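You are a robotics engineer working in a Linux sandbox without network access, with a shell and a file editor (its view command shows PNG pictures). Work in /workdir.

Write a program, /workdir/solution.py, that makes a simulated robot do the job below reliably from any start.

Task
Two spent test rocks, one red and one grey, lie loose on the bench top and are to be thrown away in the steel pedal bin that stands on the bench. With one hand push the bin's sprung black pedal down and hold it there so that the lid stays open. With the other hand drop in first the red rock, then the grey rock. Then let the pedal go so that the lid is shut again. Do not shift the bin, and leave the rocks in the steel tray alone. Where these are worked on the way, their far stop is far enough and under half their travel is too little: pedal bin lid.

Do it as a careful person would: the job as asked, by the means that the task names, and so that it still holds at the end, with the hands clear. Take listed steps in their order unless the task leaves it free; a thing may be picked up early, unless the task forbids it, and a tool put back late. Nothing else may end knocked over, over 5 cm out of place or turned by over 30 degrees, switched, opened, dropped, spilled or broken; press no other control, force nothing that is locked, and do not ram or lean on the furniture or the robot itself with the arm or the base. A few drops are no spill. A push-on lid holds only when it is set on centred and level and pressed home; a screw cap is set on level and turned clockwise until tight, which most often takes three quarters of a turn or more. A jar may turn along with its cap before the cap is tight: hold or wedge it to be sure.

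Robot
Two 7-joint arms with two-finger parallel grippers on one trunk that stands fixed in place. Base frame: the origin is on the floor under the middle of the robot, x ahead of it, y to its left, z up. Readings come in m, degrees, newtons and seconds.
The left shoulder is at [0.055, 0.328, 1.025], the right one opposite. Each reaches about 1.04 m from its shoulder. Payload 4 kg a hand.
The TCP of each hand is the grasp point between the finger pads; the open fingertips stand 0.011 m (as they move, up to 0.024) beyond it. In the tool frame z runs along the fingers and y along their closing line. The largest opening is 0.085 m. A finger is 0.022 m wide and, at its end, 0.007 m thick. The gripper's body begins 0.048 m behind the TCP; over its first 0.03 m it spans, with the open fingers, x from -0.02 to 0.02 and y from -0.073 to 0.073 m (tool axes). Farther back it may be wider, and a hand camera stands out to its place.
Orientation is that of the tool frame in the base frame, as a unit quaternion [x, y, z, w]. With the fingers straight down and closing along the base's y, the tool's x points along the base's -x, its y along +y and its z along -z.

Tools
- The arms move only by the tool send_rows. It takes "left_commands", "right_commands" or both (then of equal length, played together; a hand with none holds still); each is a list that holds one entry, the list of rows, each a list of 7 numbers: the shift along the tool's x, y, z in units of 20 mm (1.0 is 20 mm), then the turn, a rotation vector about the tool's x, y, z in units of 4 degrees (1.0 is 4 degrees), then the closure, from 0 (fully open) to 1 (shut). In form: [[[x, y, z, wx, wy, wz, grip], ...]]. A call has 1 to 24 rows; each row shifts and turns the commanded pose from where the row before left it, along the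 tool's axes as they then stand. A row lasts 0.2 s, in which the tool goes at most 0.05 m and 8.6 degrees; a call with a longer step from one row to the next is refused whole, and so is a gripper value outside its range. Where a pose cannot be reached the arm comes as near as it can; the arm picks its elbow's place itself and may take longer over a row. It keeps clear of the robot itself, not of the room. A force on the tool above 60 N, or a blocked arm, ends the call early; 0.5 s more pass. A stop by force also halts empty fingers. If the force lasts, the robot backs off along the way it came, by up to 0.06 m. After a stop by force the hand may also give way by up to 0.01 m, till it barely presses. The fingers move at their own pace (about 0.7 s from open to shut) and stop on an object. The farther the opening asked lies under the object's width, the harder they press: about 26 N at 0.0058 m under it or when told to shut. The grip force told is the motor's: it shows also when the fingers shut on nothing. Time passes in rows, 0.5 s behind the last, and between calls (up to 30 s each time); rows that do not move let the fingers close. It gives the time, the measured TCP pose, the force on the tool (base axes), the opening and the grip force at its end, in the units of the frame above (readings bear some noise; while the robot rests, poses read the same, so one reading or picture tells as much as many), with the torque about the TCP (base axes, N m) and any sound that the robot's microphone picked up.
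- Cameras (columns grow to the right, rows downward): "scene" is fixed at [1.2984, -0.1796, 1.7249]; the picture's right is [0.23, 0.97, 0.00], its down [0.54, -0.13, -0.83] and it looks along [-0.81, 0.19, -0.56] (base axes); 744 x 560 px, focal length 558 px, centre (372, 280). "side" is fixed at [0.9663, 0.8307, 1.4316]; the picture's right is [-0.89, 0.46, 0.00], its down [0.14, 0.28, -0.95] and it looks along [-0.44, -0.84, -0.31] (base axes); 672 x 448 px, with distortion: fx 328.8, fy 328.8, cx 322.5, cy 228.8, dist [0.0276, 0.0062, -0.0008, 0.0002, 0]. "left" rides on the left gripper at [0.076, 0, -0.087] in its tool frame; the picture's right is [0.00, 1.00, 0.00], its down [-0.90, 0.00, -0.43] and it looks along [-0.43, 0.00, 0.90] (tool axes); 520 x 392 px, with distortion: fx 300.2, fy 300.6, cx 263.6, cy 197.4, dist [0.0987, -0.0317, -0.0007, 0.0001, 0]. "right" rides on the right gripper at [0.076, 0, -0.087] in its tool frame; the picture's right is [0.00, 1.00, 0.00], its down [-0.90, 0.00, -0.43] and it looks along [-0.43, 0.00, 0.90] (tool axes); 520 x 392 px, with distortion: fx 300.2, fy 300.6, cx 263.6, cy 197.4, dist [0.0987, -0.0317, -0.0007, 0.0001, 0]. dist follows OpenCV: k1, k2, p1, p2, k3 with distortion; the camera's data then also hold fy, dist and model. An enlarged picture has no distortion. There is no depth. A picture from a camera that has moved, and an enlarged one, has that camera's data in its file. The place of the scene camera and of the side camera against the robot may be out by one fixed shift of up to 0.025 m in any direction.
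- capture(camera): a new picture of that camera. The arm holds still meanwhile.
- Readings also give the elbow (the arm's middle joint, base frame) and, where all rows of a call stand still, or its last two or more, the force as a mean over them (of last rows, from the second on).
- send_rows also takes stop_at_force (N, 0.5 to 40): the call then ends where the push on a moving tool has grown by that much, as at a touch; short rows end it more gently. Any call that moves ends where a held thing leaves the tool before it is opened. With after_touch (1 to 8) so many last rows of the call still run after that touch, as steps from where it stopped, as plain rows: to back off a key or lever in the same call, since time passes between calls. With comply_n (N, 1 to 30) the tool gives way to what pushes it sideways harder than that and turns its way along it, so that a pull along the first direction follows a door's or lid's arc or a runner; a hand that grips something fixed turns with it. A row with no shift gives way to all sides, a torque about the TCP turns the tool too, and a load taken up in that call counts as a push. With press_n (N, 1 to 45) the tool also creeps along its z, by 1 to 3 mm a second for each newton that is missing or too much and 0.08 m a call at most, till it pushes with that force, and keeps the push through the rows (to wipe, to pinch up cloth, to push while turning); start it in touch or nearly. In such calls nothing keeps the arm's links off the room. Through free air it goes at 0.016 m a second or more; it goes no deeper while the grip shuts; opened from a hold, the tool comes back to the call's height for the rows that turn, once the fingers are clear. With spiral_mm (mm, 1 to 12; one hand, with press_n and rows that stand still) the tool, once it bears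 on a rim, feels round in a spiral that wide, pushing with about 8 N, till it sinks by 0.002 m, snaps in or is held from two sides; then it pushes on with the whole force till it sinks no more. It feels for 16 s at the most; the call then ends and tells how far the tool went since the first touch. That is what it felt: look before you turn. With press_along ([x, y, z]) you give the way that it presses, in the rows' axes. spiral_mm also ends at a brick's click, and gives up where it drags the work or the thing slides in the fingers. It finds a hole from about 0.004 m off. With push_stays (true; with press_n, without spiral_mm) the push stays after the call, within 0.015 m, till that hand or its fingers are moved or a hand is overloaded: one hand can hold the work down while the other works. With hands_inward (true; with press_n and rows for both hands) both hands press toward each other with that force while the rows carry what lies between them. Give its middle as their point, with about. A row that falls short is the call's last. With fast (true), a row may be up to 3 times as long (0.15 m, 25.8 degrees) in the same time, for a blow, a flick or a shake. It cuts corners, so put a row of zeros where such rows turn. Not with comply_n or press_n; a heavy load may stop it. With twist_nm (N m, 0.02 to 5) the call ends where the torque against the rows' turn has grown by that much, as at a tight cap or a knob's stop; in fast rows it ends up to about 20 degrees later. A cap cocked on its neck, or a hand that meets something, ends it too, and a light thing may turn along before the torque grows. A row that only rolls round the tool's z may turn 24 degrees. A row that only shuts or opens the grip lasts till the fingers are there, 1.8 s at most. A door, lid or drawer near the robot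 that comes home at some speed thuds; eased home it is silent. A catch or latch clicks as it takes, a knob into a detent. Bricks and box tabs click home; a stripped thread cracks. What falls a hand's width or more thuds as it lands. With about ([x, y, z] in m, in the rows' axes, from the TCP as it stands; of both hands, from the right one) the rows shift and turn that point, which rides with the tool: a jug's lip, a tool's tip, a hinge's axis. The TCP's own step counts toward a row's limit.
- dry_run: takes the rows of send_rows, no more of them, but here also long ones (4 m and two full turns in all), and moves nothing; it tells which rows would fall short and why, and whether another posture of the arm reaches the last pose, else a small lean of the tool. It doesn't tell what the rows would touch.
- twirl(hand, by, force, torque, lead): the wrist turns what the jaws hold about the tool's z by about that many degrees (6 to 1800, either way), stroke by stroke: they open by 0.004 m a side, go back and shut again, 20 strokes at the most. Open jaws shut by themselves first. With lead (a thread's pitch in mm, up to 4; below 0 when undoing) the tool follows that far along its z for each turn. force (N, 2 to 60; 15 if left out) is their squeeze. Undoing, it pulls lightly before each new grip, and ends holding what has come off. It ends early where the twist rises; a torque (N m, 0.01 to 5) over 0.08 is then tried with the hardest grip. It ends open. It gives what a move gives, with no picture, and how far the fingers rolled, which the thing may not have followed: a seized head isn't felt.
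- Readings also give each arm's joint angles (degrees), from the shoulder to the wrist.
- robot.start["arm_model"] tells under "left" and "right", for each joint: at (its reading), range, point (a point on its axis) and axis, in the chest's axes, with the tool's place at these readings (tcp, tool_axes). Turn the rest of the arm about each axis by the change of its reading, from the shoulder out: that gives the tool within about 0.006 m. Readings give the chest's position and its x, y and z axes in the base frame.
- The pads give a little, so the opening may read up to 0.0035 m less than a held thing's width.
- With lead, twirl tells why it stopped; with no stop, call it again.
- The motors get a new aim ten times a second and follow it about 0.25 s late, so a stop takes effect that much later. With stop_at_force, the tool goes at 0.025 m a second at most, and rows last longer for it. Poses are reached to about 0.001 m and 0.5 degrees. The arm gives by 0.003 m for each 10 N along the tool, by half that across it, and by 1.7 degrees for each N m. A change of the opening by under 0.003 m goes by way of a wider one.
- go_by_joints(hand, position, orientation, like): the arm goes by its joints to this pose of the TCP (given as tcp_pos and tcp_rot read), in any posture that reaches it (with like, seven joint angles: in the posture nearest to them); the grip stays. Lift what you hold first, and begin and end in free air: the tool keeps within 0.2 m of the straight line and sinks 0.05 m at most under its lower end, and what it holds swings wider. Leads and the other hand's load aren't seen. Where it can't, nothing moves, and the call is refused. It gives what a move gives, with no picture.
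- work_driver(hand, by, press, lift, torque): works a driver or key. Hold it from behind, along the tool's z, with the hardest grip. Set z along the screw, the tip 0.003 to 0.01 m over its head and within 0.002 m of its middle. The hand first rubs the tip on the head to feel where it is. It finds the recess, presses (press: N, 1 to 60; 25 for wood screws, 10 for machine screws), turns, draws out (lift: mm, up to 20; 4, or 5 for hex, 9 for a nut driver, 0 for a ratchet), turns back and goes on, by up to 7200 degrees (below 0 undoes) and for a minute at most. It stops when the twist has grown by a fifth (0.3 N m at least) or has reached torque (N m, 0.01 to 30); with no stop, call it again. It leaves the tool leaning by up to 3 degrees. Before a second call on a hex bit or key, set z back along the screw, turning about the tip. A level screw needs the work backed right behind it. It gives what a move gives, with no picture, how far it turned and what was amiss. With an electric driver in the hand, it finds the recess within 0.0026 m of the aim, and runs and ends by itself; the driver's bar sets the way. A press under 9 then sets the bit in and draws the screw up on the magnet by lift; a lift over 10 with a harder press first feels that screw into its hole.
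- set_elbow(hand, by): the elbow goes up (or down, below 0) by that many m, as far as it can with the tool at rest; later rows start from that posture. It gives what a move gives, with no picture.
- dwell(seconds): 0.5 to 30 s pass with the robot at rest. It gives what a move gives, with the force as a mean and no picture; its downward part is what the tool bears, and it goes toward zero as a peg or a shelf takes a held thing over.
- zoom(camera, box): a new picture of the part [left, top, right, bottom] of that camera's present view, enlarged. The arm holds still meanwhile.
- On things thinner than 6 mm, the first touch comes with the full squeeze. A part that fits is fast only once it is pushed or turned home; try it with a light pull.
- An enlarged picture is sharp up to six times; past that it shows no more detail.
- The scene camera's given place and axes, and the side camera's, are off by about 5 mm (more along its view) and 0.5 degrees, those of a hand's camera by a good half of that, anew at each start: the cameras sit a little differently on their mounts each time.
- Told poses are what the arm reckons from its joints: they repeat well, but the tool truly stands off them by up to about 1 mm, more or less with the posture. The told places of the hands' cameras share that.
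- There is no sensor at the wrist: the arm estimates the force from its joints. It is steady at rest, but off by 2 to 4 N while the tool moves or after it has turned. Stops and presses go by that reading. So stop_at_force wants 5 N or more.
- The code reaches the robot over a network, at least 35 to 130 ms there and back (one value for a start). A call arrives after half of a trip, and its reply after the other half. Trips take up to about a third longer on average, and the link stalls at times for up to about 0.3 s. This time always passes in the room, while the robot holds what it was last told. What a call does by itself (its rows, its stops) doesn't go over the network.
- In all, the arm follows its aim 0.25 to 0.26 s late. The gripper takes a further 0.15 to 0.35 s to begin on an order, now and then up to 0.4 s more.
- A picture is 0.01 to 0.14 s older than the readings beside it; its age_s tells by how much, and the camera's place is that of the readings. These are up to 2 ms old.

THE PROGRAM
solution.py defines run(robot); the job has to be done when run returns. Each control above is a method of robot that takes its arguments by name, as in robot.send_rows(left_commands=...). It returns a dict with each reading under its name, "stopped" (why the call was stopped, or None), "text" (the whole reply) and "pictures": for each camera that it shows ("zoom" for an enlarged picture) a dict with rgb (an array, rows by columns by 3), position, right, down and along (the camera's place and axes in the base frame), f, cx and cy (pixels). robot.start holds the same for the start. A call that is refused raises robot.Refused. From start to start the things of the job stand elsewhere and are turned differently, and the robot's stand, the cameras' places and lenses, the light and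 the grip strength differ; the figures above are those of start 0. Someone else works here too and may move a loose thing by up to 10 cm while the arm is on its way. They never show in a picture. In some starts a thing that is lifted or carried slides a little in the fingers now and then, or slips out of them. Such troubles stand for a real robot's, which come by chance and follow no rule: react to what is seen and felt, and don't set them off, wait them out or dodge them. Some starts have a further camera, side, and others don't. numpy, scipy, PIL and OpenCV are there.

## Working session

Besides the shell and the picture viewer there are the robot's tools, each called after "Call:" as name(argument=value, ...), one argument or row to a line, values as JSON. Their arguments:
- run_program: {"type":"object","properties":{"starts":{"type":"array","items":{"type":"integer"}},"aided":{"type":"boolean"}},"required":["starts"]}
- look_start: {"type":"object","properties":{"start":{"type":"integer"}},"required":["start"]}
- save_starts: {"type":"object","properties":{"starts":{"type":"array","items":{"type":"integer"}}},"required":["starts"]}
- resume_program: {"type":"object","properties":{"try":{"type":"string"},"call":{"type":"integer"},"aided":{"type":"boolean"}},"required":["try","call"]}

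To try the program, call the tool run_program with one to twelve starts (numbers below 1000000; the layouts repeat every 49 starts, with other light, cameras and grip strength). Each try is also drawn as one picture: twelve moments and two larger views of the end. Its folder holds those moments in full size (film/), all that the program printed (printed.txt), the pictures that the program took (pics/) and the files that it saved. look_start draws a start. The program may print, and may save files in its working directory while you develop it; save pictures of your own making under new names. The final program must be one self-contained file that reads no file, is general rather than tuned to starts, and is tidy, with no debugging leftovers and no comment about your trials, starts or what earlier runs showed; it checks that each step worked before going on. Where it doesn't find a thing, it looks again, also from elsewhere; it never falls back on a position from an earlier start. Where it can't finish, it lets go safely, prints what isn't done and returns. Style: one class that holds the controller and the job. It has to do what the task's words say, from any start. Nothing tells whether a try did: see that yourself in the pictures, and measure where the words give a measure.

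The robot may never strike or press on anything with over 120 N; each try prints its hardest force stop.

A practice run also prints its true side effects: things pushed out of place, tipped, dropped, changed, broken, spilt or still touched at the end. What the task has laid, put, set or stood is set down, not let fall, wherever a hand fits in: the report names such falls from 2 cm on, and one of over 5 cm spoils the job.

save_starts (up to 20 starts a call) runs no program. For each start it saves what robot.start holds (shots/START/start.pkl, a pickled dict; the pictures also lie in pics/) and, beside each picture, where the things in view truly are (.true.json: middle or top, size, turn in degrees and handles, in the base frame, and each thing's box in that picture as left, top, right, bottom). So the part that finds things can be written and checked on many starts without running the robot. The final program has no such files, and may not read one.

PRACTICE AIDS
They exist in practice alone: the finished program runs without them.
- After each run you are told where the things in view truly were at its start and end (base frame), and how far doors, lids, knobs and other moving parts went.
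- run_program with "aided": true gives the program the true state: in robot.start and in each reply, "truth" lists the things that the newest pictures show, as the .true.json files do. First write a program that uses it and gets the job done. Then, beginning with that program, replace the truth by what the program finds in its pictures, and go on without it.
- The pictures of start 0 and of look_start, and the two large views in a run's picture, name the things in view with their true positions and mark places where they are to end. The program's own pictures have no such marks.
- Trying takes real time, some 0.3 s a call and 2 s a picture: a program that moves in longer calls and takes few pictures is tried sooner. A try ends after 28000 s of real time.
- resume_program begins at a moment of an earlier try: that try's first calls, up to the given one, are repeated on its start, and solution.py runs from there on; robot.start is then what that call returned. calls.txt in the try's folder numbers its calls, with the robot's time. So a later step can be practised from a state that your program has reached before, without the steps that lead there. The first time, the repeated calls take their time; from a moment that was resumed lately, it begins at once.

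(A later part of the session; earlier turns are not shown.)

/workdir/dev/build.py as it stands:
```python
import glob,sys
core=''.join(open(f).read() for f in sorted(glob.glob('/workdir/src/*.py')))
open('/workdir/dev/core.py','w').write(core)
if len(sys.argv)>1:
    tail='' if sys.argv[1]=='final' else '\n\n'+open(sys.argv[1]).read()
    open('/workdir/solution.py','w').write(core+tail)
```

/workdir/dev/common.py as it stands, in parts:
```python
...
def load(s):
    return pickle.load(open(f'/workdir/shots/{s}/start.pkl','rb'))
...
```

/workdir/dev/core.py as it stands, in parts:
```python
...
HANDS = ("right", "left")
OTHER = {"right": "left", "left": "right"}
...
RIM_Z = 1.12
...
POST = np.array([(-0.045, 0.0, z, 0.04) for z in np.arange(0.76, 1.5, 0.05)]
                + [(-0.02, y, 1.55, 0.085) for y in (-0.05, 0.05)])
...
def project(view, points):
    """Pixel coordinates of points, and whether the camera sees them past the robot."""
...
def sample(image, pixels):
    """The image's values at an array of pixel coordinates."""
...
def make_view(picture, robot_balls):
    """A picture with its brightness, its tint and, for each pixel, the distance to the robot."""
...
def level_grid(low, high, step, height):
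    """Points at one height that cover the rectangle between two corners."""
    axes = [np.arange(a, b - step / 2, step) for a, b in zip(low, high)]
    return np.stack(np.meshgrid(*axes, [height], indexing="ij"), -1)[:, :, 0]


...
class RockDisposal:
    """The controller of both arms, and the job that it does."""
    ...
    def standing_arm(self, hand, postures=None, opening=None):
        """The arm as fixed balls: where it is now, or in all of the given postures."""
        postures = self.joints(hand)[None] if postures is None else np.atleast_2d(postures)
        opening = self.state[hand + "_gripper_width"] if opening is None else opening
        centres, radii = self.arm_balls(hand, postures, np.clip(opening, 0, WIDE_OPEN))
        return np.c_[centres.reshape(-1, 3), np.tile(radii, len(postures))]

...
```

View /workdir/runs/044_start641079/film.png

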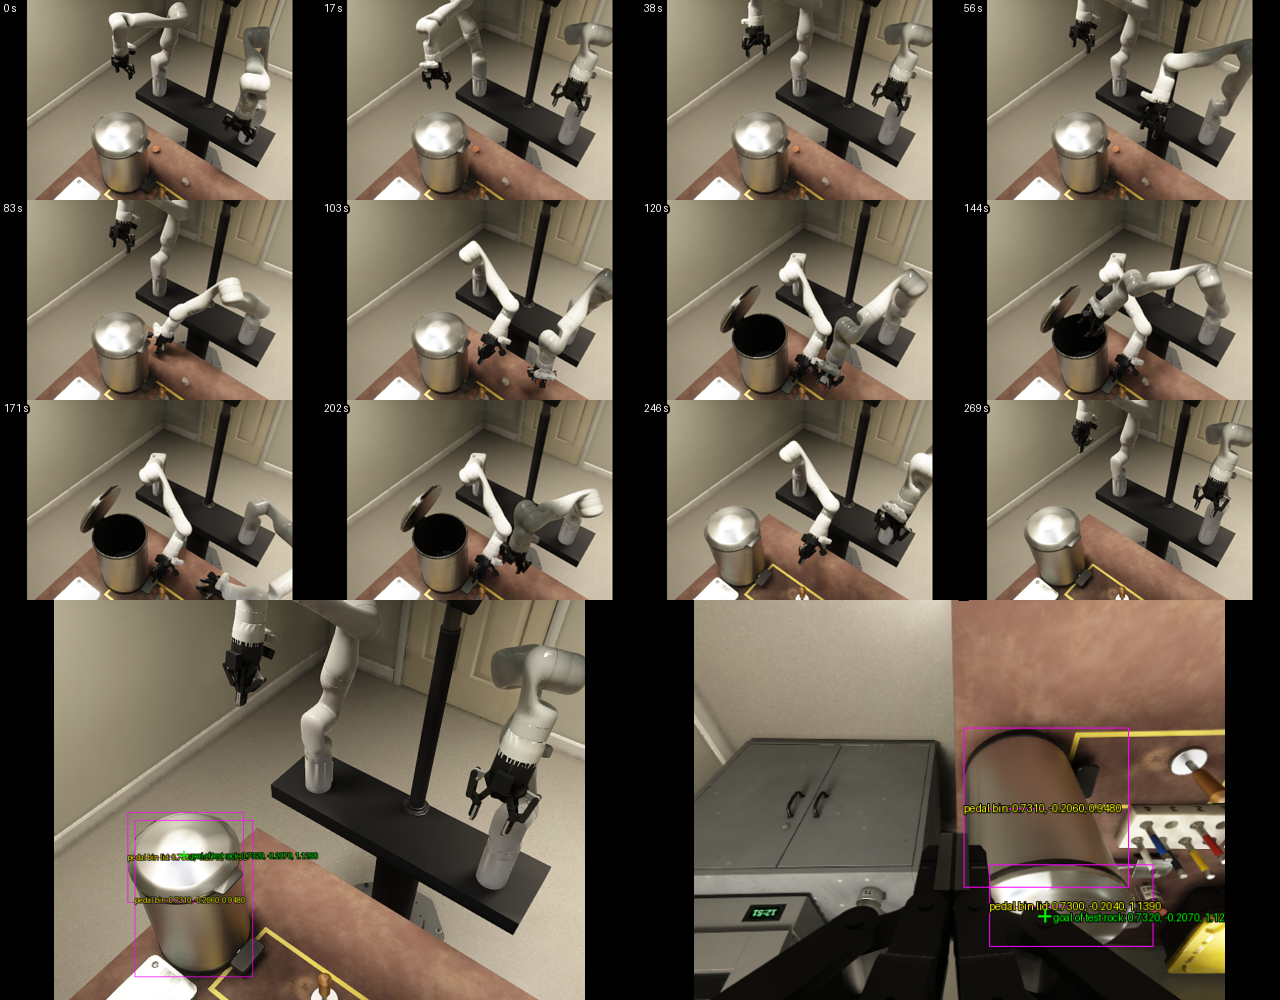

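```bash
cd /workdir && ls runs/044_start641079/film runs/044_start641079/pics && sed -n 60,140p runs/044_start641079/calls.txt | awk '{printf "%s %s %s | ", $1,$2,$4} END{print ""}'; echo; sed -n 60,160p runs/044_start547088/calls.txt | awk '{printf "%s %s %s | ", $1,$2,$4} END{print ""}'; head -3 runs/044_start641079/calls.txt; cat dev/tail_steady.py | head -60
```

```text
runs/044_start641079/film:
00_0s.png
01_17s.png
02_38s.png
03_56s.png
04_83s.png
05_103s.png
06_120s.png
07_144s.png
08_171s.png
09_202s.png
10_246s.png
11_269s.png

runs/044_start641079/pics:
000_left.json
000_left.png
000_right.json
000_right.png
000_scene.json
000_scene.png
000_side.json
000_side.png
002_scene.json
002_scene.png
003_right.json
003_right.png
004_left.json
004_left.png
005_side.json
005_side.png
010_right.json
010_right.png
017_right.json
017_right.png
032_left.json
032_left.png
034_left.json
034_left.png
038_left.json
038_left.png
040_left.json
040_left.png
045_left.json
045_left.png
048_left.json
048_left.png
065_right.json
065_right.png
079_left.json
079_left.png
104_left.json
104_left.png
107_left.json
107_left.png
119_left.json
119_left.png
162_scene.json
162_scene.png
163_right.json
163_right.png
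164_left.json
164_left.png
60 121.6 go_by_joints | 61 122.7 go_by_joints | 62 124.7 go_by_joints | 63 124.7 capture | 64 129.3 send_rows | 65 131.0 send_rows | 66 133.8 send_rows | 67 134.8 dwell | 68 135.8 dwell | 69 136.9 dwell | 70 138.0 dwell | 71 139.0 dwell | 72 140.1 dwell | 73 141.1 dwell | 74 142.2 dwell | 75 143.2 dwell | 76 144.3 dwell | 77 145.0 send_rows | 78 146.8 send_rows | 79 150.6 go_by_joints | 80 152.0 go_by_joints | 81 153.4 go_by_joints | 82 155.9 go_by_joints | 83 158.2 go_by_joints | 84 158.3 capture | 85 162.1 send_rows | 86 162.2 capture | 87 164.9 send_rows | 88 167.2 send_rows | 89 168.6 send_rows | 90 170.9 send_rows | 91 173.9 go_by_joints | 92 175.7 go_by_joints | 93 177.6 go_by_joints | 94 178.7 go_by_joints | 95 180.3 go_by_joints | 96 180.4 capture | 97 183.6 send_rows | 98 185.3 send_rows | 99 187.3 send_rows | 100 188.3 dwell | 101 189.4 dwell | 102 190.4 dwell | 103 191.5 dwell | 104 192.5 dwell | 105 193.6 dwell | 106 194.6 dwell | 107 195.7 dwell | 108 196.8 dwell | 109 197.8 dwell | 110 200.1 go_by_joints | 111 201.6 go_by_joints | 112 204.8 send_rows | 113 206.1 send_rows | 114 211.3 send_rows | 115 216.4 send_rows | 116 221.6 send_rows | 117 226.7 send_rows | 118 231.9 send_rows | 119 233.0 send_rows | 120 234.8 send_rows | 121 238.4 go_by_joints | 122 242.4 go_by_joints | 123 245.7 go_by_joints | 124 248.9 go_by_joints | 125 252.2 go_by_joints | 126 255.5 go_by_joints | 127 257.0 go_by_joints | 128 259.3 go_by_joints | 129 262.2 go_by_joints | 130 265.2 go_by_joints | 131 268.1 go_by_joints | 132 269.0 go_by_joints | 133 269.1 capture | 134 269.2 capture | 135 269.3 capture | 

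60 107.7 send_rows | 61 109.5 send_rows | 62 112.2 send_rows | 63 113.3 dwell | 64 114.4 dwell | 65 115.4 dwell | 66 116.5 dwell | 67 117.6 dwell | 68 118.7 dwell | 69 119.8 dwell | 70 120.8 dwell | 71 121.9 dwell | 72 123.0 dwell | 73 124.6 send_rows | 74 128.2 go_by_joints | 75 129.8 go_by_joints | 76 132.0 go_by_joints | 77 133.8 go_by_joints | 78 135.5 go_by_joints | 79 137.3 go_by_joints | 80 137.3 capture | 81 140.5 send_rows | 82 140.6 capture | 83 143.5 send_rows | 84 145.5 send_rows | 85 146.9 send_rows | 86 149.6 send_rows | 87 156.4 go_by_joints | 88 158.5 go_by_joints | 89 160.5 go_by_joints | 90 163.3 go_by_joints | 91 165.3 go_by_joints | 92 167.3 go_by_joints | 93 169.3 go_by_joints | 94 170.5 go_by_joints | 95 172.2 go_by_joints | 96 173.9 go_by_joints | 97 175.7 go_by_joints | 98 177.4 go_by_joints | 99 177.5 capture | 100 180.5 send_rows | 101 182.3 send_rows | 102 184.2 send_rows | 103 185.3 dwell | 104 186.3 dwell | 105 187.4 dwell | 106 188.5 dwell | 107 189.6 dwell | 108 190.7 dwell | 109 191.7 dwell | 110 192.8 dwell | 111 193.9 dwell | 112 195.0 dwell | 113 196.9 go_by_joints | 114 197.9 go_by_joints | 115 198.9 go_by_joints | 116 200.5 go_by_joints | 117 202.5 go_by_joints | 118 205.7 send_rows | 119 206.8 send_rows | 120 212.0 send_rows | 121 217.2 send_rows | 122 222.4 send_rows | 123 227.6 send_rows | 124 232.8 send_rows | 125 234.0 send_rows | 126 235.8 send_rows | 127 238.4 go_by_joints | 128 240.2 go_by_joints | 129 242.1 go_by_joints | 130 243.9 go_by_joints | 131 245.8 go_by_joints | 132 247.7 go_by_joints | 133 249.8 go_by_joints | 134 251.8 go_by_joints | 135 253.8 go_by_joints | 136 255.8 go_by_joints | 137 257.8 go_by_joints | 138 259.8 go_by_joints | 139 259.9 capture | 140 260.0 capture | 141 260.2 capture | 142 262.2 go_by_joints |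 143 265.0 go_by_joints | 144 267.8 go_by_joints | 145 270.5 go_by_joints | 146 270.6 capture | 147 270.7 capture | 148 270.8 capture | 149 273.9 go_by_joints | 150 276.7 go_by_joints | 151 279.5 go_by_joints | 152 280.7 go_by_joints | 
1 2.6 s send_rows
2 2.6 s capture
3 2.8 s capture
import pickle, time, traceback, sys
LOG=open('log.txt','w')
def fmt(x):
    if isinstance(x,dict):
        if 'gap' in x: return 'gap %.3f cost %.3f genes %s'%(x['gap'],x['cost'],np.round(x['genes'],3).tolist())
        if 'place' in x: return 'rock %s'%np.round(x['place'][:2],3).tolist()
        return 'view' if 'rgb' in x else 'dict'
    if isinstance(x,np.ndarray): return str(np.round(x,3).tolist()) if x.size<8 else 'arr'
    if isinstance(x,(list,tuple)): return '['+', '.join(fmt(y) for y in x[:6])+']'
    if isinstance(x,float): return '%.3f'%x
    return str(x)
class Dev(RockDisposal):
    depth=0;calls=0
    def note(self,*a): print('%6.1f %3d'%(self.state['t'],self.calls),'  '*self.depth+' '.join(map(str,a)),file=LOG,flush=True)
    def command(self,control,**k):
        try: r=super().command(control,**k)
        except self.robot.Refused as e: self.note('REFUSED',control,str(e)[:260],np.round(k.get('like',[0])).tolist(),'from',self.state.get(k.get('hand','')+'_joint angles'));raise
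        self.calls+=1
        if control=='go_by_joints':
            q=np.array(r[k['hand']+'_joint angles']);d=q-k['like']
            if np.abs(d).max()>12: self.note('LIKE',np.round(k['like']).tolist(),'miss',np.round(d).tolist(),'elbow off %.3f'%np.linalg.norm(np.diff(self.forward(k['hand'],np.radians([q,k['like']]))[2][:,3],axis=0)))
        if control=='dwell' and k['seconds']==0.5:
            self.P=getattr(self,'P',[])+[r[self.treader+'_ft_force'][2]]
            if len(self.P)==10: self.note('WAVER %.2f'%np.abs(np.diff(self.P)).mean(),self.P);print('waver %.2f'%np.abs(np.diff(self.P)).mean());self.P=[]
        extra=[l for l in r['text'].split('\n') if 'heard' in l]
        if r['stopped'] or extra:
            self.note('!!',control,r['stopped'],extra,[(np.round(r[h+'_tcp_pos'],3).tolist(),r[h+'_ft_force'],r[h+'_gripper_width']) for h in HANDS])
            if r['stopped']: print('STOP t=%.0f'%r['t'],str(r['stopped'])[:90])
        return r
    def look(self,camera):
        v=super().look(camera);self.calls+=1
        self.raw.append((camera,{k:v[k] for k in('rgb','position','right','down','along','f','fy','cx','cy','dist')},{k:x for k,x in self.state.items() if k not in('pictures','text','arm_model','truth')}))
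        self.note('look',camera,'#%d'%(len(self.raw)-1));return v
def wrap(name):
    f=getattr(Dev,name)
    def g(self,*a,**k):
        big=name in('survey','find_bin','tread','fetch','pinch','drop','let_pedal_go','search_for','choose_tread','dispose','step_aside','stand_down','put_back','steady_bin')
        if big: self.note('>',name,*[fmt(x) for x in a if isinstance(x,str)])
        self.depth+=big
        try: r=f(self,*a,**k)
        except Exception as e: self.note('EXC',name,repr(e));raise
        finally: self.depth-=big
        if name not in('slide','travel','go_to') or not r: self.note(name,*[fmt(x) for x in a if isinstance(x,str)],k.get('effort',''),'->',fmt(r))
        if name=='choose_tread': self.note('  gaps',np.round(self.gap(self.treader,r['postures'],self.world(self.treader,lid=LID_SWING,opening=r['world']['opening'],touching='pedal',arm=POST,rocks=[])),4),np.degrees(r['postures'][-1]).round(),self.treader,r['world']['opening'])
        if name=='fit_bin': self.note('  match',np.round(np.ravel(pedal_score(self.views[-1],r[None],0.006)),2))
        if name=='keep_pedal_down': self.note('  height %.4f'%(self.pose(self.treader)[0][2]-self.treading[-1][2]),self.state[self.treader+'_ft_force'])
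        return r
    setattr(Dev,name,g)
for n in 'survey find_bin spot_bin fit_bin find_rock tread fetch pinch drop let_pedal_go search_for choose_tread dispose step_aside plan_tread plan_pick plan_drop plan_aside barred lid_is_open keep_pedal_down slide travel go_to set_opening stand_down put_back steady_bin plan_rim'.split(): wrap(n)
def run(robot):
    if 'arm_model' not in robot.start: print('no arm model', list(robot.start))
    J=Dev(robot);J.raw=[]
    J.bin=np.array([0.723,-0.288,1.354]);J.treader,J.picker='right','left'
    p,F=J.pose('right');b=p-[0,0,.0006];o=b+[0,0,.0295+.025]
    J.treading=(o+.02*UP-.07*F[:,2],o,b);J.opening={'right':0.0,'left':0.06}
    J.steady_bin();J.let_pedal_go()
    robot.dwell(seconds=25)
```

```bash
cd /workdir && cat > dev/tail_watch.py <<'E'
import time
def binnow(robot):
    r=robot.capture(camera='scene')
    o=[]
    for t in r['truth']:
        if t['name'] in('pedal bin','pedal bin lid','pedal'): o.append('%s %s'%(t['name'][-3:],{k:(np.round(v,4).tolist()) for k,v in t.items() if k in('centre','turn_deg','tilt_deg','angle_deg','at','turned','yaw','yaw_deg')}))
    return r,o
def run(robot):
    print([k for k in robot.start])
    r,o=binnow(robot)
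    print([t for t in r['truth'] if 'pedal' in t['name']])
    for h in HANDS: print(h,robot.start[h+'_tcp_pos'],robot.start[h+'_ft_force'])
E
python3 dev/build.py dev/tail_watch.py; python3 -c "
import cv2,numpy as np
d='/workdir/runs/044_start641079/film/'
a=[cv2.imread(d+f) for f in ('09_202s.png','10_246s.png','11_269s.png')]
print(a[0].shape)
h,w=a[0].shape[:2]
cv2.imwrite('/workdir/dev/a.png',np.hstack([x[int(h*.35):,:int(w*.65)] for x in a]))"
```

```text
(400, 640, 3)
```

Call:
resume_program(
  try="runs/044_start641079",
  call=111,
  aided=true,
)

```text
start 641079: the program ran to its end; ended at 202 s after 1 calls; force stops 0; side effects: bin pedal is still touched; picture: runs/045_start641079/film.png
truly, at the start (base frame, m): pedal bin lid middle [0.681, -0.082, 1.138], turned to -0.0 degrees (shut 0.0, open 94.0); test rock middle [0.472, -0.04, 0.789], turned 127.0 degrees; pedal bin middle [0.681, -0.083, 0.947], turned -174.0 degrees; test rock middle [0.537, 0.204, 0.789], turned 69.0 degrees
truly, at the end (base frame, m): pedal bin lid middle [0.686, -0.172, 1.248], turned to 68.2 degrees (shut 0.0, open 94.0); test rock middle [0.663, -0.067, 0.808], turned -17.0 degrees; pedal bin middle [0.68, -0.083, 0.949], turned -175.0 degrees; test rock middle [0.623, -0.147, 0.814], turned 81.0 degrees; pedal middle [0.668, 0.064, 0.786], turned to 6.5 degrees (shut 0.0, open 6.0); soil tamper middle [0.69, 0.164, 0.842], turned -90.0 degrees; sleeved rod middle [0.86, 0.13, 0.855], turned 60.0 degrees; sleeved rod middle [0.86, 0.25, 0.855], turned -40.0 degrees; rod rack middle [0.89, 0.22, 0.796], turned -90.0 degrees; sleeved rod middle [0.92, 0.13, 0.855], turned -100.0 degrees; weighing cup middle [0.93, -0.01, 0.815],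 turned -90.0 degrees; sleeved rod middle [0.92, 0.19, 0.855], turned -150.0 degrees; sleeved rod middle [0.92, 0.25, 0.855], turned 160.0 degrees; sleeved rod middle [0.92, 0.31, 0.855], turned 110.0 degrees; bench scale tare button middle [0.874, -0.235, 0.794], slid to -0.0 (shut 0.0, open 0.002); bench scale middle [0.96, -0.18, 0.784], turned -90.0 degrees
truly, parts that move: pedal bin lid turns from 0 (shut) to 94 (open) degrees: -0 at the start, -0 to 68.3 on the way, 68.2 at the end; pedal turns from 0 (shut) to 6 (open) degrees: -0 at the start, -0 to 6.5 on the way, 6.5 at the end; bench scale tare button slides from 0 (shut) to 2 (open) mm: -0 at the start, -0 to -0 on the way, -0 at the end
['stopped', 'text', 't', 'left_tcp_pos', 'left_tcp_rot', 'left_ft_force', 'left_wrist_torque', 'left_gripper_width', 'left_grip_force', 'left_joint angles', 'left_elbow', 'right_tcp_pos', 'right_tcp_rot', 'right_ft_force', 'right_wrist_torque', 'right_gripper_width', 'right_grip_force', 'right_joint angles', 'right_elbow', 'chest position', 'chest axes', 'truth', 'pictures', 'arm_model']
[{'name': 'pedal bin lid', 'centre': [0.686, -0.172, 1.248], 'handles': [[0.681, -0.11, 1.369]], 'moves': 'turns', 'axis': [1.0, 0.08, 0.0], 'pivot': [0.689, -0.207, 1.126], 'now': 68.3, 'shut_open': [0.0, 94.0]}, {'name': 'pedal bin', 'centre': [0.68, -0.083, 0.948], 'size': [0.25, 0.25, 0.345], 'yaw': -175.0, 'tilt': 0, 'foot_top_z': [0.775, 1.122]}, {'name': 'pedal', 'centre': [0.668, 0.064, 0.786], 'handles': [[0.668, 0.067, 0.791]], 'moves': 'turns', 'axis': [-1.0, -0.08, 0.0], 'pivot': [0.687, -0.179, 0.813], 'now': 6.5, 'shut_open': [0.0, 6.0]}]
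right [0.637, 0.0795, 0.8101] [0.9, -1.3, 14.8]
left [0.6245, 0.2588, 1.1314] [-0.7, -0.9, -1.1]
```

View /workdir/dev/a.png

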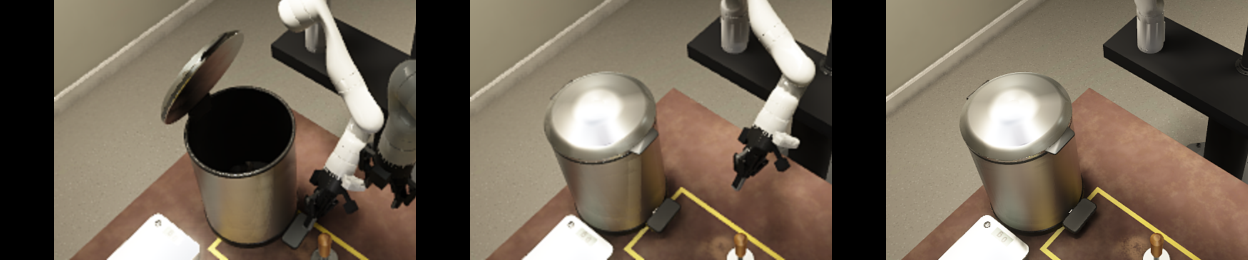

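```bash
cd /workdir && cat > dev/tail_watch.py <<'E'
def tr(r):
    T={t['name']:t for t in r['truth']}
    b,l=T.get('pedal bin'),T.get('pedal bin lid')
    return '%s %s piv %s lid %s'%(b['centre'],b['foot_top_z'],l['pivot'],l['now'])
def run(robot):
    h='right'
    P=[robot.dwell(seconds=0.5) for _ in range(10)]
    F=np.array([p[h+'_ft_force'] for p in P]);print('dwell',F.T.tolist(),'waver',np.abs(np.diff(F,axis=0)).mean(0).round(2))
    print('torque',np.array([p[h+'_wrist_torque'] for p in P]).T.tolist())
    print('pos',np.array([p[h+'_tcp_pos'] for p in P]).T.tolist())
    print(P[-1]['text'])
    for i in range(14):
        r=robot.capture(camera='scene')
        print('%.2f'%r['t'],tr(r),r.get(h+'_ft_force'),r.get(h+'_tcp_pos'))
E
python3 dev/build.py dev/tail_watch.py
```

```text
(no output)
```

Call:
resume_program(
  try="runs/044_start641079",
  call=99,
  aided=true,
)

```text
start 641079: the program crashed; ended at 198 s after 11 calls; force stops 0; side effects: bin pedal is still touched; picture: runs/046_start641079/film.png
truly, at the start (base frame, m): pedal bin lid middle [0.681, -0.082, 1.138], turned to -0.0 degrees (shut 0.0, open 94.0); test rock middle [0.472, -0.04, 0.789], turned 127.0 degrees; pedal bin middle [0.681, -0.083, 0.947], turned -174.0 degrees; test rock middle [0.537, 0.204, 0.789], turned 69.0 degrees
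truly, at the end (base frame, m): pedal bin lid middle [0.686, -0.172, 1.248], turned to 68.2 degrees (shut 0.0, open 94.0); test rock middle [0.663, -0.068, 0.808], turned -17.0 degrees; pedal bin middle [0.68, -0.084, 0.948], turned -176.0 degrees; test rock middle [0.623, -0.147, 0.814], turned 81.0 degrees; pedal middle [0.668, 0.064, 0.786], turned to 6.5 degrees (shut 0.0, open 6.0); soil tamper middle [0.69, 0.164, 0.842], turned -90.0 degrees; sleeved rod middle [0.86, 0.13, 0.855], turned 60.0 degrees; sleeved rod middle [0.86, 0.25, 0.855], turned -40.0 degrees; rod rack middle [0.89, 0.22, 0.796], turned -90.0 degrees; sleeved rod middle [0.92, 0.13, 0.855], turned -100.0 degrees; weighing cup middle [0.93, -0.01, 0.815], turned -90.0 degrees; sleeved rod middle [0.92, 0.19, 0.855], turned -150.0 degrees; sleeved rod middle [0.92, 0.25, 0.855], turned 160.0 degrees; sleeved rod middle [0.92, 0.31, 0.855], turned 110.0 degrees; bench scale tare button middle [0.874, -0.235, 0.794], slid to -0.0 (shut 0.0, open 0.002); bench scale middle [0.96, -0.18, 0.784], turned -90.0 degrees
truly, parts that move: pedal bin lid turns from 0 (shut) to 94 (open) degrees: -0 at the start, -0 to 68.2 on the way, 68.2 at the end; pedal turns from 0 (shut) to 6 (open) degrees: -0 at the start, -0 to 6.5 on the way, 6.5 at the end; bench scale tare button slides from 0 (shut) to 2 (open) mm: -0 at the start, -0 to -0 on the way, -0 at the end
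dwell [[-0.1, 0.1, 0.0, 0.3, 0.3, 0.6, -0.5, -0.8, -0.2, 0.1], [-1.7, -1.7, -1.4, -1.7, -1.2, -1.3, -0.8, -0.7, -1.2, -1.3], [14.4, 14.4, 14.5, 14.1, 14.8, 14.8, 14.7, 15.2, 14.2, 14.4]] waver [0.36 0.27 0.33]
torque [[-0.15, -0.2, -0.16, -0.19, -0.3, -0.22, -0.25, -0.25, -0.21, -0.09], [-0.1, 0.0, -0.03, -0.04, -0.02, 0.04, -0.11, -0.11, -0.18, -0.11], [-0.17, -0.1, -0.11, -0.09, -0.07, -0.07, -0.11, -0.15, -0.03, -0.04]]
pos [[0.6368, 0.6369, 0.6369, 0.6369, 0.637, 0.637, 0.637, 0.637, 0.637, 0.637], [0.0788, 0.0789, 0.0789, 0.079, 0.079, 0.0791, 0.0792, 0.0792, 0.0793, 0.0793], [0.8102, 0.8102, 0.8102, 0.8102, 0.8102, 0.8102, 0.8102, 0.8102, 0.8105, 0.8104]]
t: 197.8
left_tcp_pos: [0.6504, -0.0457, 1.1899]
left_tcp_rot: [0.263, 0.923, -0.104, 0.261]
left_ft_force: [0.0, -0.4, -1.1]
left_mean force: [-0.26, -0.62, -0.98]
left_wrist_torque: [-0.1, -0.13, -0.08]
left_gripper_width: 0.06
left_grip_force: 0.1
left_joint angles: [9.9, 43.9, -68.9, 42.4, 52.0, 79.8, 160.2]
left_elbow: [0.345, 0.29, 1.3319]
right_tcp_pos: [0.637, 0.0793, 0.8104]
right_tcp_rot: [0.727, 0.56, 0.301, 0.26]
right_ft_force: [0.1, -1.3, 14.4]
right_mean force: [1.08, -0.87, 12.88]
right_wrist_torque: [-0.09, -0.11, -0.04]
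right_gripper_width: 0.0
right_grip_force: 21.3
right_joint angles: [31.8, 61.5, -34.0, 83.4, 99.4, 58.7, -41.6]
right_elbow: [0.376, -0.142, 1.229]
chest position: [-0.0001, 0.0001, 1.0248]
chest axes: [[1.0, 0.0, 0.0003], [0.0, 1.0, 0.0001], [-0.0003, -0.0001, 1.0]]
Traceback (most recent call last):
  File "solution.py", line 1428, in run
    print('%.2f'%r['t'],tr(r),r.get(h+'_ft_force'),r.get(h+'_tcp_pos'))
                 ~^^^^^
KeyError: 't'
```

```bash
cd /workdir && cat > dev/tail_watch.py <<'E'
import pickle
def tr(r):
    T={t['name']:t for t in r['truth']}
    l=T.get('pedal bin lid')
    return tuple(l['pivot']) if l else None
def run(robot):
    h=min(HANDS,key=lambda h:robot.start[h+'_tcp_pos'][2])
    P=[robot.dwell(seconds=0.5) for _ in range(10)]
    for key in('_ft_force','_mean force'):
        for g in HANDS:
            F=np.array([p[g+key] for p in P]);print(g,key,F[:,2].tolist(),'waver',np.abs(np.diff(F,axis=0)).mean(0).round(2))
    out=[]
    for cam in('scene',OTHER[h]):
        R=[robot.capture(camera=cam) for i in range(6)]
        print(cam,[tr(r) for r in R],list(R[0]))
        out+=[(cam,r['pictures'][cam]) for r in R]
    pickle.dump((robot.start,out),open('series.pkl','wb'))
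E
python3 dev/build.py dev/tail_watch.py
```

```text
(no output)
```

Call:
resume_program(
  try="runs/044_start641079",
  call=99,
  aided=true,
)

```text
start 641079: the program ran to its end; ended at 199 s after 22 calls; force stops 0; side effects: bin pedal is still touched; picture: runs/047_start641079/film.png
truly, at the start (base frame, m): pedal bin lid middle [0.681, -0.082, 1.138], turned to -0.0 degrees (shut 0.0, open 94.0); test rock middle [0.472, -0.04, 0.789], turned 127.0 degrees; pedal bin middle [0.681, -0.083, 0.947], turned -174.0 degrees; test rock middle [0.537, 0.204, 0.789], turned 69.0 degrees
truly, at the end (base frame, m): pedal bin lid middle [0.686, -0.173, 1.248], turned to 68.3 degrees (shut 0.0, open 94.0); pedal bin middle [0.68, -0.084, 0.948], turned -176.0 degrees; test rock middle [0.623, -0.147, 0.813], turned 81.0 degrees; pedal middle [0.668, 0.064, 0.786], turned to 6.5 degrees (shut 0.0, open 6.0); soil tamper middle [0.69, 0.164, 0.842], turned -90.0 degrees; sleeved rod middle [0.86, 0.13, 0.855], turned 60.0 degrees; sleeved rod middle [0.86, 0.25, 0.855], turned -40.0 degrees; rod rack middle [0.89, 0.22, 0.796], turned -90.0 degrees; sleeved rod middle [0.92, 0.13, 0.855], turned -100.0 degrees; weighing cup middle [0.93, -0.01, 0.815], turned -90.0 degrees; sleeved rod middle [0.92, 0.19, 0.855], turned -150.0 degrees; sleeved rod middle [0.92, 0.25, 0.855], turned 160.0 degrees; sleeved rod middle [0.92, 0.31, 0.855], turned 110.0 degrees; bench scale tare button middle [0.874, -0.235, 0.794], slid to -0.0 (shut 0.0, open 0.002); bench scale middle [0.96, -0.18, 0.784], turned -90.0 degrees; soil cup middle [1.07, 0.0, 0.823], turned -90.0 degrees
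truly, parts that move: pedal bin lid turns from 0 (shut) to 94 (open) degrees: -0 at the start, -0 to 68.3 on the way, 68.3 at the end; pedal turns from 0 (shut) to 6 (open) degrees: 6.5 at the start, 6.5 to 6.5 on the way, 6.5 at the end; bench scale tare button slides from 0 (shut) to 2 (open) mm: -0 at the start, -0 to -0 on the way, -0 at the end
right _ft_force [14.4, 14.4, 14.5, 14.1, 14.8, 14.8, 14.7, 15.2, 14.2, 14.4] waver [0.36 0.27 0.33]
left _ft_force [-0.1, -0.8, -0.5, -0.4, -0.1, -0.2, -0.8, -1.0, -1.1, -1.1] waver [0.3  0.36 0.27]
right _mean force [13.33, 12.97, 12.9, 12.58, 12.9, 13.31, 13.52, 13.69, 13.21, 12.88] waver [0.34 0.19 0.3 ]
left _mean force [-0.22, -0.18, -0.71, -0.29, -0.31, -0.13, -0.38, -0.93, -1.03, -0.98] waver [0.32 0.34 0.24]
scene [(0.689, -0.207, 1.126), (0.689, -0.207, 1.126), (0.689, -0.207, 1.126), (0.689, -0.207, 1.126), (0.689, -0.207, 1.126), (0.689, -0.207, 1.126)] ['stopped', 'text', 'taken', 'truth', 'pictures']
left [(0.689, -0.207, 1.126), (0.689, -0.207, 1.126), (0.689, -0.207, 1.126), (0.689, -0.207, 1.126), (0.689, -0.207, 1.126), (0.689, -0.207, 1.126)] ['stopped', 'text', 'taken', 'truth', 'pictures']
```

Call:
resume_program(
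  try="runs/044_start641079",
  call=66,
  aided=true,
)

```text
start 641079: the program ran to its end; ended at 145 s after 22 calls; force stops 0; side effects: bin pedal is still touched; picture: runs/048_start641079/film.png
truly, at the start (base frame, m): pedal bin lid middle [0.681, -0.082, 1.138], turned to -0.0 degrees (shut 0.0, open 94.0); test rock middle [0.472, -0.04, 0.789], turned 127.0 degrees; pedal bin middle [0.681, -0.083, 0.947], turned -174.0 degrees; test rock middle [0.537, 0.204, 0.789], turned 69.0 degrees
truly, at the end (base frame, m): pedal bin lid middle [0.69, -0.174, 1.246], turned to 68.2 degrees (shut 0.0, open 94.0); test rock middle [0.655, -0.068, 0.807], turned -20.0 degrees; pedal bin middle [0.681, -0.083, 0.947], turned -174.0 degrees; test rock middle [0.537, 0.204, 0.789], turned 69.0 degrees; pedal middle [0.667, 0.065, 0.786], turned to 6.5 degrees (shut 0.0, open 6.0); soil tamper middle [0.69, 0.164, 0.842], turned -90.0 degrees; sleeved rod middle [0.86, 0.13, 0.855], turned 60.0 degrees; sleeved rod middle [0.86, 0.25, 0.855], turned -40.0 degrees; rod rack middle [0.89, 0.22, 0.796], turned -90.0 degrees; sleeved rod middle [0.92, 0.13, 0.855], turned -100.0 degrees; weighing cup middle [0.93, -0.01, 0.815], turned -90.0 degrees; sleeved rod middle [0.92, 0.19, 0.855], turned -150.0 degrees; sleeved rod middle [0.92, 0.25, 0.855], turned 160.0 degrees; sleeved rod middle [0.92, 0.31, 0.855], turned 110.0 degrees; bench scale tare button middle [0.874, -0.235, 0.794], slid to -0.0 (shut 0.0, open 0.002); bench scale middle [0.96, -0.18, 0.784], turned -90.0 degrees
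truly, parts that move: pedal bin lid turns from 0 (shut) to 94 (open) degrees: -0 at the start, -0 to 68.2 on the way, 68.2 at the end; pedal turns from 0 (shut) to 6 (open) degrees: -0 at the start, -0 to 6.5 on the way, 6.5 at the end; bench scale tare button slides from 0 (shut) to 2 (open) mm: -0 at the start, -0 to -0 on the way, -0 at the end
right _ft_force [14.2, 14.1, 14.2, 14.0, 14.1, 14.0, 14.1, 14.0, 14.0, 13.9] waver [0.06 0.01 0.1 ]
left _ft_force [0.1, 0.2, 0.0, -0.3, -0.6, -0.6, -0.8, -0.5, -0.8, -0.1] waver [0.28 0.2  0.27]
right _mean force [14.12, 14.1, 14.11, 14.04, 14.01, 13.98, 14.01, 14.05, 14.04, 13.99] waver [0.03 0.02 0.03]
left _mean force [-0.22, 0.15, -0.06, -0.45, -0.39, -0.57, -0.54, -0.61, -0.51, -0.53] waver [0.14 0.13 0.16]
scene [(0.693, -0.207, 1.124), (0.693, -0.207, 1.124), (0.693, -0.207, 1.124), (0.693, -0.207, 1.124), (0.693, -0.207, 1.124), (0.693, -0.207, 1.124)] ['stopped', 'text', 'taken', 'truth', 'pictures']
left [(0.693, -0.207, 1.124), (0.693, -0.207, 1.124), (0.693, -0.207, 1.124), (0.693, -0.207, 1.124), (0.693, -0.207, 1.124), (0.693, -0.207, 1.124)] ['stopped', 'text', 'taken', 'truth', 'pictures']
```

Call:
resume_program(
  try="runs/044_start547088",
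  call=102,
  aided=true,
)

```text
start 547088: the program ran to its end; ended at 196 s after 22 calls; force stops 0; side effects: bin pedal is still touched; picture: runs/049_start547088/film.png
truly, at the start (base frame, m): pedal bin lid middle [0.67, -0.345, 1.138], turned to -0.0 degrees (shut 0.0, open 94.0); test rock middle [0.512, -0.169, 0.789], turned -53.0 degrees; pedal bin middle [0.67, -0.344, 0.947], turned 0.0 degrees; test rock middle [0.648, 0.009, 0.789], turned 154.0 degrees
truly, at the end (base frame, m): pedal bin lid middle [0.669, -0.254, 1.247], turned to 68.2 degrees (shut 0.0, open 94.0); test rock middle [0.639, -0.405, 0.813], turned 25.0 degrees; pedal bin middle [0.671, -0.344, 0.948], turned 0.0 degrees; test rock middle [0.625, -0.286, 0.813], turned 162.0 degrees; pedal middle [0.672, -0.493, 0.787], turned to 6.5 degrees (shut 0.0, open 6.0); bench scale tare button middle [0.924, -0.435, 0.794], slid to -0.0 (shut 0.0, open 0.002); bench scale middle [1.01, -0.38, 0.784], turned -90.0 degrees; weighing cup middle [0.98, -0.21, 0.815], turned -90.0 degrees
truly, parts that move: pedal bin lid turns from 0 (shut) to 94 (open) degrees: -0 at the start, -0 to 68.2 on the way, 68.2 at the end; pedal turns from 0 (shut) to 6 (open) degrees: -0 at the start, -0 to 6.5 on the way, 6.5 at the end; bench scale tare button slides from 0 (shut) to 2 (open) mm: -0 at the start, -0 to -0 on the way, -0 at the end
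right _ft_force [13.6, 13.4, 13.5, 13.7, 13.7, 13.8, 13.8, 13.8, 13.9, 14.0] waver [0.1  0.13 0.09]
left _ft_force [1.2, 0.8, 0.9, 1.0, 1.1, 1.2, 1.1, 1.5, 1.2, 1.0] waver [0.23 0.18 0.2 ]
right _mean force [13.53, 13.62, 13.66, 13.66, 13.67, 13.71, 13.8, 13.84, 13.88, 13.85] waver [0.04 0.05 0.04]
left _mean force [1.18, 0.87, 0.85, 0.95, 1.0, 1.16, 1.12, 1.24, 1.21, 1.09] waver [0.11 0.15 0.11]
scene [(0.669, -0.22, 1.125), (0.669, -0.22, 1.125), (0.669, -0.22, 1.125), (0.669, -0.22, 1.125), (0.669, -0.22, 1.125), (0.669, -0.22, 1.125)] ['stopped', 'text', 'taken', 'truth', 'pictures']
left [(0.669, -0.22, 1.125), (0.669, -0.22, 1.125), (0.669, -0.22, 1.125), (0.669, -0.22, 1.125), (0.669, -0.22, 1.125), (0.669, -0.22, 1.125)] ['stopped', 'text', 'taken', 'truth', 'pictures']
```

```bash
cd /workdir && python3 dev/build.py final && md5sum solution.py dev/final_candidate.py && python3 - <<'E'
import pickle,numpy as np,cv2
rows=[]
for d in('047_start641079','048_start641079','049_start547088'):
    st,out=pickle.load(open('runs/%s/series.pkl'%d,'rb'))
    tiles=[]
    for cam in('scene','left'):
        L=np.array([cv2.GaussianBlur(p['rgb'].astype(np.float32).mean(2),(0,0),1.2) for c,p in out if c==cam])
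        L/=L.mean((1,2),keepdims=True)/L.mean()
        s=L.std(0);print(d,cam,'median %.2f p99 %.2f p99.9 %.2f max %.2f'%(np.median(s),*np.percentile(s,[99,99.9]),s.max()))
        tiles.append(cv2.resize(np.clip(s*40,0,255).astype(np.uint8),(400,300),interpolation=cv2.INTER_AREA))
        if cam=='left': tiles.append(cv2.resize(L[0].astype(np.uint8),(400,300),interpolation=cv2.INTER_AREA))
    rows.append(np.hstack(tiles))
cv2.imwrite('dev/a.png',np.vstack(rows))
E
```

```text
053e7dcda223398c4952f870c593bc4d  solution.py
053e7dcda223398c4952f870c593bc4d  dev/final_candidate.py
047_start641079 scene median 0.32 p99 1.74 p99.9 6.69 max 22.67
047_start641079 left median 0.64 p99 12.61 p99.9 30.45 max 46.97
048_start641079 scene median 0.36 p99 2.22 p99.9 2.63 max 4.76
048_start641079 left median 0.95 p99 8.52 p99.9 8.90 max 11.82
049_start547088 scene median 0.31 p99 0.58 p99.9 0.73 max 8.80
049_start547088 left median 1.10 p99 12.58 p99.9 18.42 max 18.90
```

View /workdir/dev/a.png

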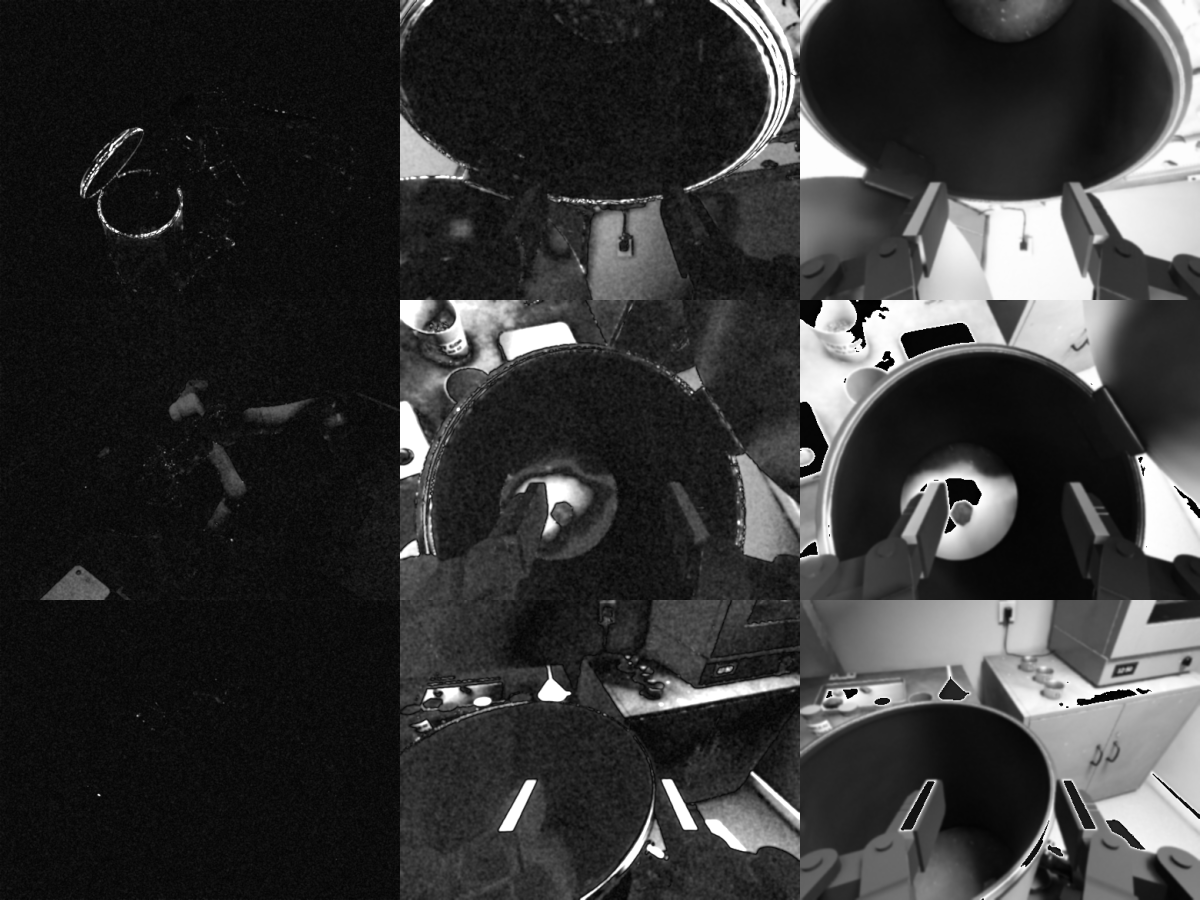

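```bash
cd /workdir && grep -H WAVER runs/0*/log.txt | awk '{if ($4+0>0.2) print}' | cut -c1-170; grep -h WAVER runs/03[7-9]*/log.txt runs/040*/log.txt | awk '{print $4}' | sort -n | tr '\n' ' '; echo; ls runs | awk -F_start '{if ($2%49==38 || $2%49==12) print}' | tr '\n' ' '
cat > dev/flick.py <<'E'
import sys,pickle
sys.path.insert(0,'/workdir/dev')
from core import *
class R:
    def __init__(s,st): s.start=st
def views_of(d,cam='scene'):
    st,out=pickle.load(open(d+'/series.pkl','rb'));J=RockDisposal(R(st))
    balls=np.vstack([POST]+[J.standing_arm(h) for h in HANDS]);balls[:,3]+=.015
    b=[t for t in st['truth'] if t['name']=='pedal bin'] if st.get('truth') else []
    return J,[make_view(p,balls) for c,p in out if c==cam]
def flicker(views,centre):
    spots=level_grid(centre[:2]-.15,centre[:2]+.15,.001,RIM_Z)
    pixels,seen=project(views[0],spots)
    o=[]
    for a,b in zip(views,views[1:]):
        before,after=(sample(v['light'],pixels)[seen] for v in(a,b))
        change=after-before
        change=np.abs(change-np.polyval(np.polyfit(before,change,4),before))
        o.append([np.median(change),*np.percentile(change,[99,99.7,99.9]),np.mean(change>.1)*100])
    return seen.mean(),np.round(o,3)
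if __name__=='__main__':
    for d,c in(('047_start641079',(.681,-.083)),('048_start641079',(.681,-.083)),('049_start547088',(.67,-.344))):
        J,V=views_of('/workdir/runs/'+d);print(d,*flicker(V,np.array(c)),sep='\n')
E
python3 dev/flick.py
```

```text
0.02 0.02 0.02 0.03 0.03 0.03 0.03 0.03 0.03 0.04 0.04 0.04 0.04 0.04 0.06 0.06 0.06 0.06 0.06 0.06 0.06 0.06 0.06 0.06 0.06 0.06 0.06 0.06 0.06 0.06 0.07 0.07 0.07 0.07 0.07 0.07 0.07 0.08 0.08 0.08 0.08 0.08 0.08 0.08 0.08 0.08 0.08 0.08 0.08 0.08 0.08 0.08 0.09 0.09 0.09 0.09 0.09 0.09 0.09 0.09 0.09 0.09 0.09 0.10 0.10 0.10 0.10 0.10 0.10 0.10 0.10 0.10 0.11 0.11 0.11 0.11 0.11 0.13 0.13 0.13 0.14 0.14 0.14 0.14 0.14 0.14 0.16 0.16 0.16 0.18 0.18 0.19 0.19 0.20 1.04 
006_start61 010_start12 013_start38 015_start87 016_start87 017_start87 018_start87 019_start87 020_start87 025_start1972 027_start2978 027_start87 028_start3932 028_start3958 029_start3958 030_start3958 031_start3958 032_start3958 033_start3958 034_start4938 034_start5918 037_start286394 038_start463797 043_start824316 044_start641079 045_start641079 046_start641079 047_start641079 048_start641079 047_start641079
0.7614888888888889
[[0.01  0.104 0.127 0.157 1.217]
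 [0.01  0.112 0.151 0.23  1.642]
 [0.013 0.165 0.224 0.327 3.874]
 [0.013 0.161 0.237 0.298 3.658]
 [0.009 0.104 0.131 0.157 1.281]]
048_start641079
0.6726333333333333
[[0.008 0.106 0.127 0.146 1.432]
 [0.008 0.1   0.122 0.141 1.011]
 [0.008 0.099 0.119 0.14  0.913]
 [0.008 0.097 0.116 0.134 0.819]
 [0.008 0.099 0.118 0.134 0.966]]
049_start547088
0.9113666666666667
[[0.004 0.024 0.033 0.042 0.   ]
 [0.004 0.025 0.036 0.054 0.056]
 [0.004 0.024 0.036 0.048 0.   ]
 [0.004 0.025 0.035 0.049 0.   ]
 [0.004 0.025 0.035 0.047 0.   ]]/workdir/dev/flick.py:18: RankWarning: Polyfit may be poorly conditioned
  change=np.abs(change-np.polyval(np.polyfit(before,change,4),before))
/workdir/dev/flick.py:18: RankWarning: Polyfit may be poorly conditioned
  change=np.abs(change-np.polyval(np.polyfit(before,change,4),before))
/workdir/dev/flick.py:18: RankWarning: Polyfit may be poorly conditioned
  change=np.abs(change-np.polyval(np.polyfit(before,change,4),before))
/workdir/dev/flick.py:18: RankWarning: Polyfit may be poorly conditioned
  change=np.abs(change-np.polyval(np.polyfit(before,change,4),before))
/workdir/dev/flick.py:18: RankWarning: Polyfit may be poorly conditioned
  change=np.abs(change-np.polyval(np.polyfit(before,change,4),before))
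/workdir/dev/flick.py:18: RankWarning: Polyfit may be poorly conditioned
  change=np.abs(change-np.polyval(np.polyfit(before,change,4),before))
/workdir/dev/flick.py:18: RankWarning: Polyfit may be poorly conditioned
  change=np.abs(change-np.polyval(np.polyfit(before,change,4),before))
/workdir/dev/flick.py:18: RankWarning: Polyfit may be poorly conditioned
  change=np.abs(change-np.polyval(np.polyfit(before,change,4),before))
/workdir/dev/flick.py:18: RankWarning: Polyfit may be poorly conditioned
  change=np.abs(change-np.polyval(np.polyfit(before,change,4),before))
/workdir/dev/flick.py:18: RankWarning: Polyfit may be poorly conditioned
  change=np.abs(change-np.polyval(np.polyfit(before,change,4),before))
/workdir/dev/flick.py:18: RankWarning: Polyfit may be poorly conditioned
  change=np.abs(change-np.polyval(np.polyfit(before,change,4),before))
/workdir/dev/flick.py:18: RankWarning: Polyfit may be poorly conditioned
  change=np.abs(change-np.polyval(np.polyfit(before,change,4),before))
/workdir/dev/flick.py:18: RankWarning: Polyfit may be poorly conditioned
  change=np.abs(change-np.polyval(np.polyfit(before,change,4),before))
/workdir/dev/flick.py:18: RankWarning: Polyfit may be poorly conditioned
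  change=np.abs(change-np.polyval(np.polyfit(before,change,4),before))
/workdir/dev/flick.py:18: RankWarning: Polyfit may be poorly conditioned
  change=np.abs(change-np.polyval(np.polyfit(before,change,4),before))
```

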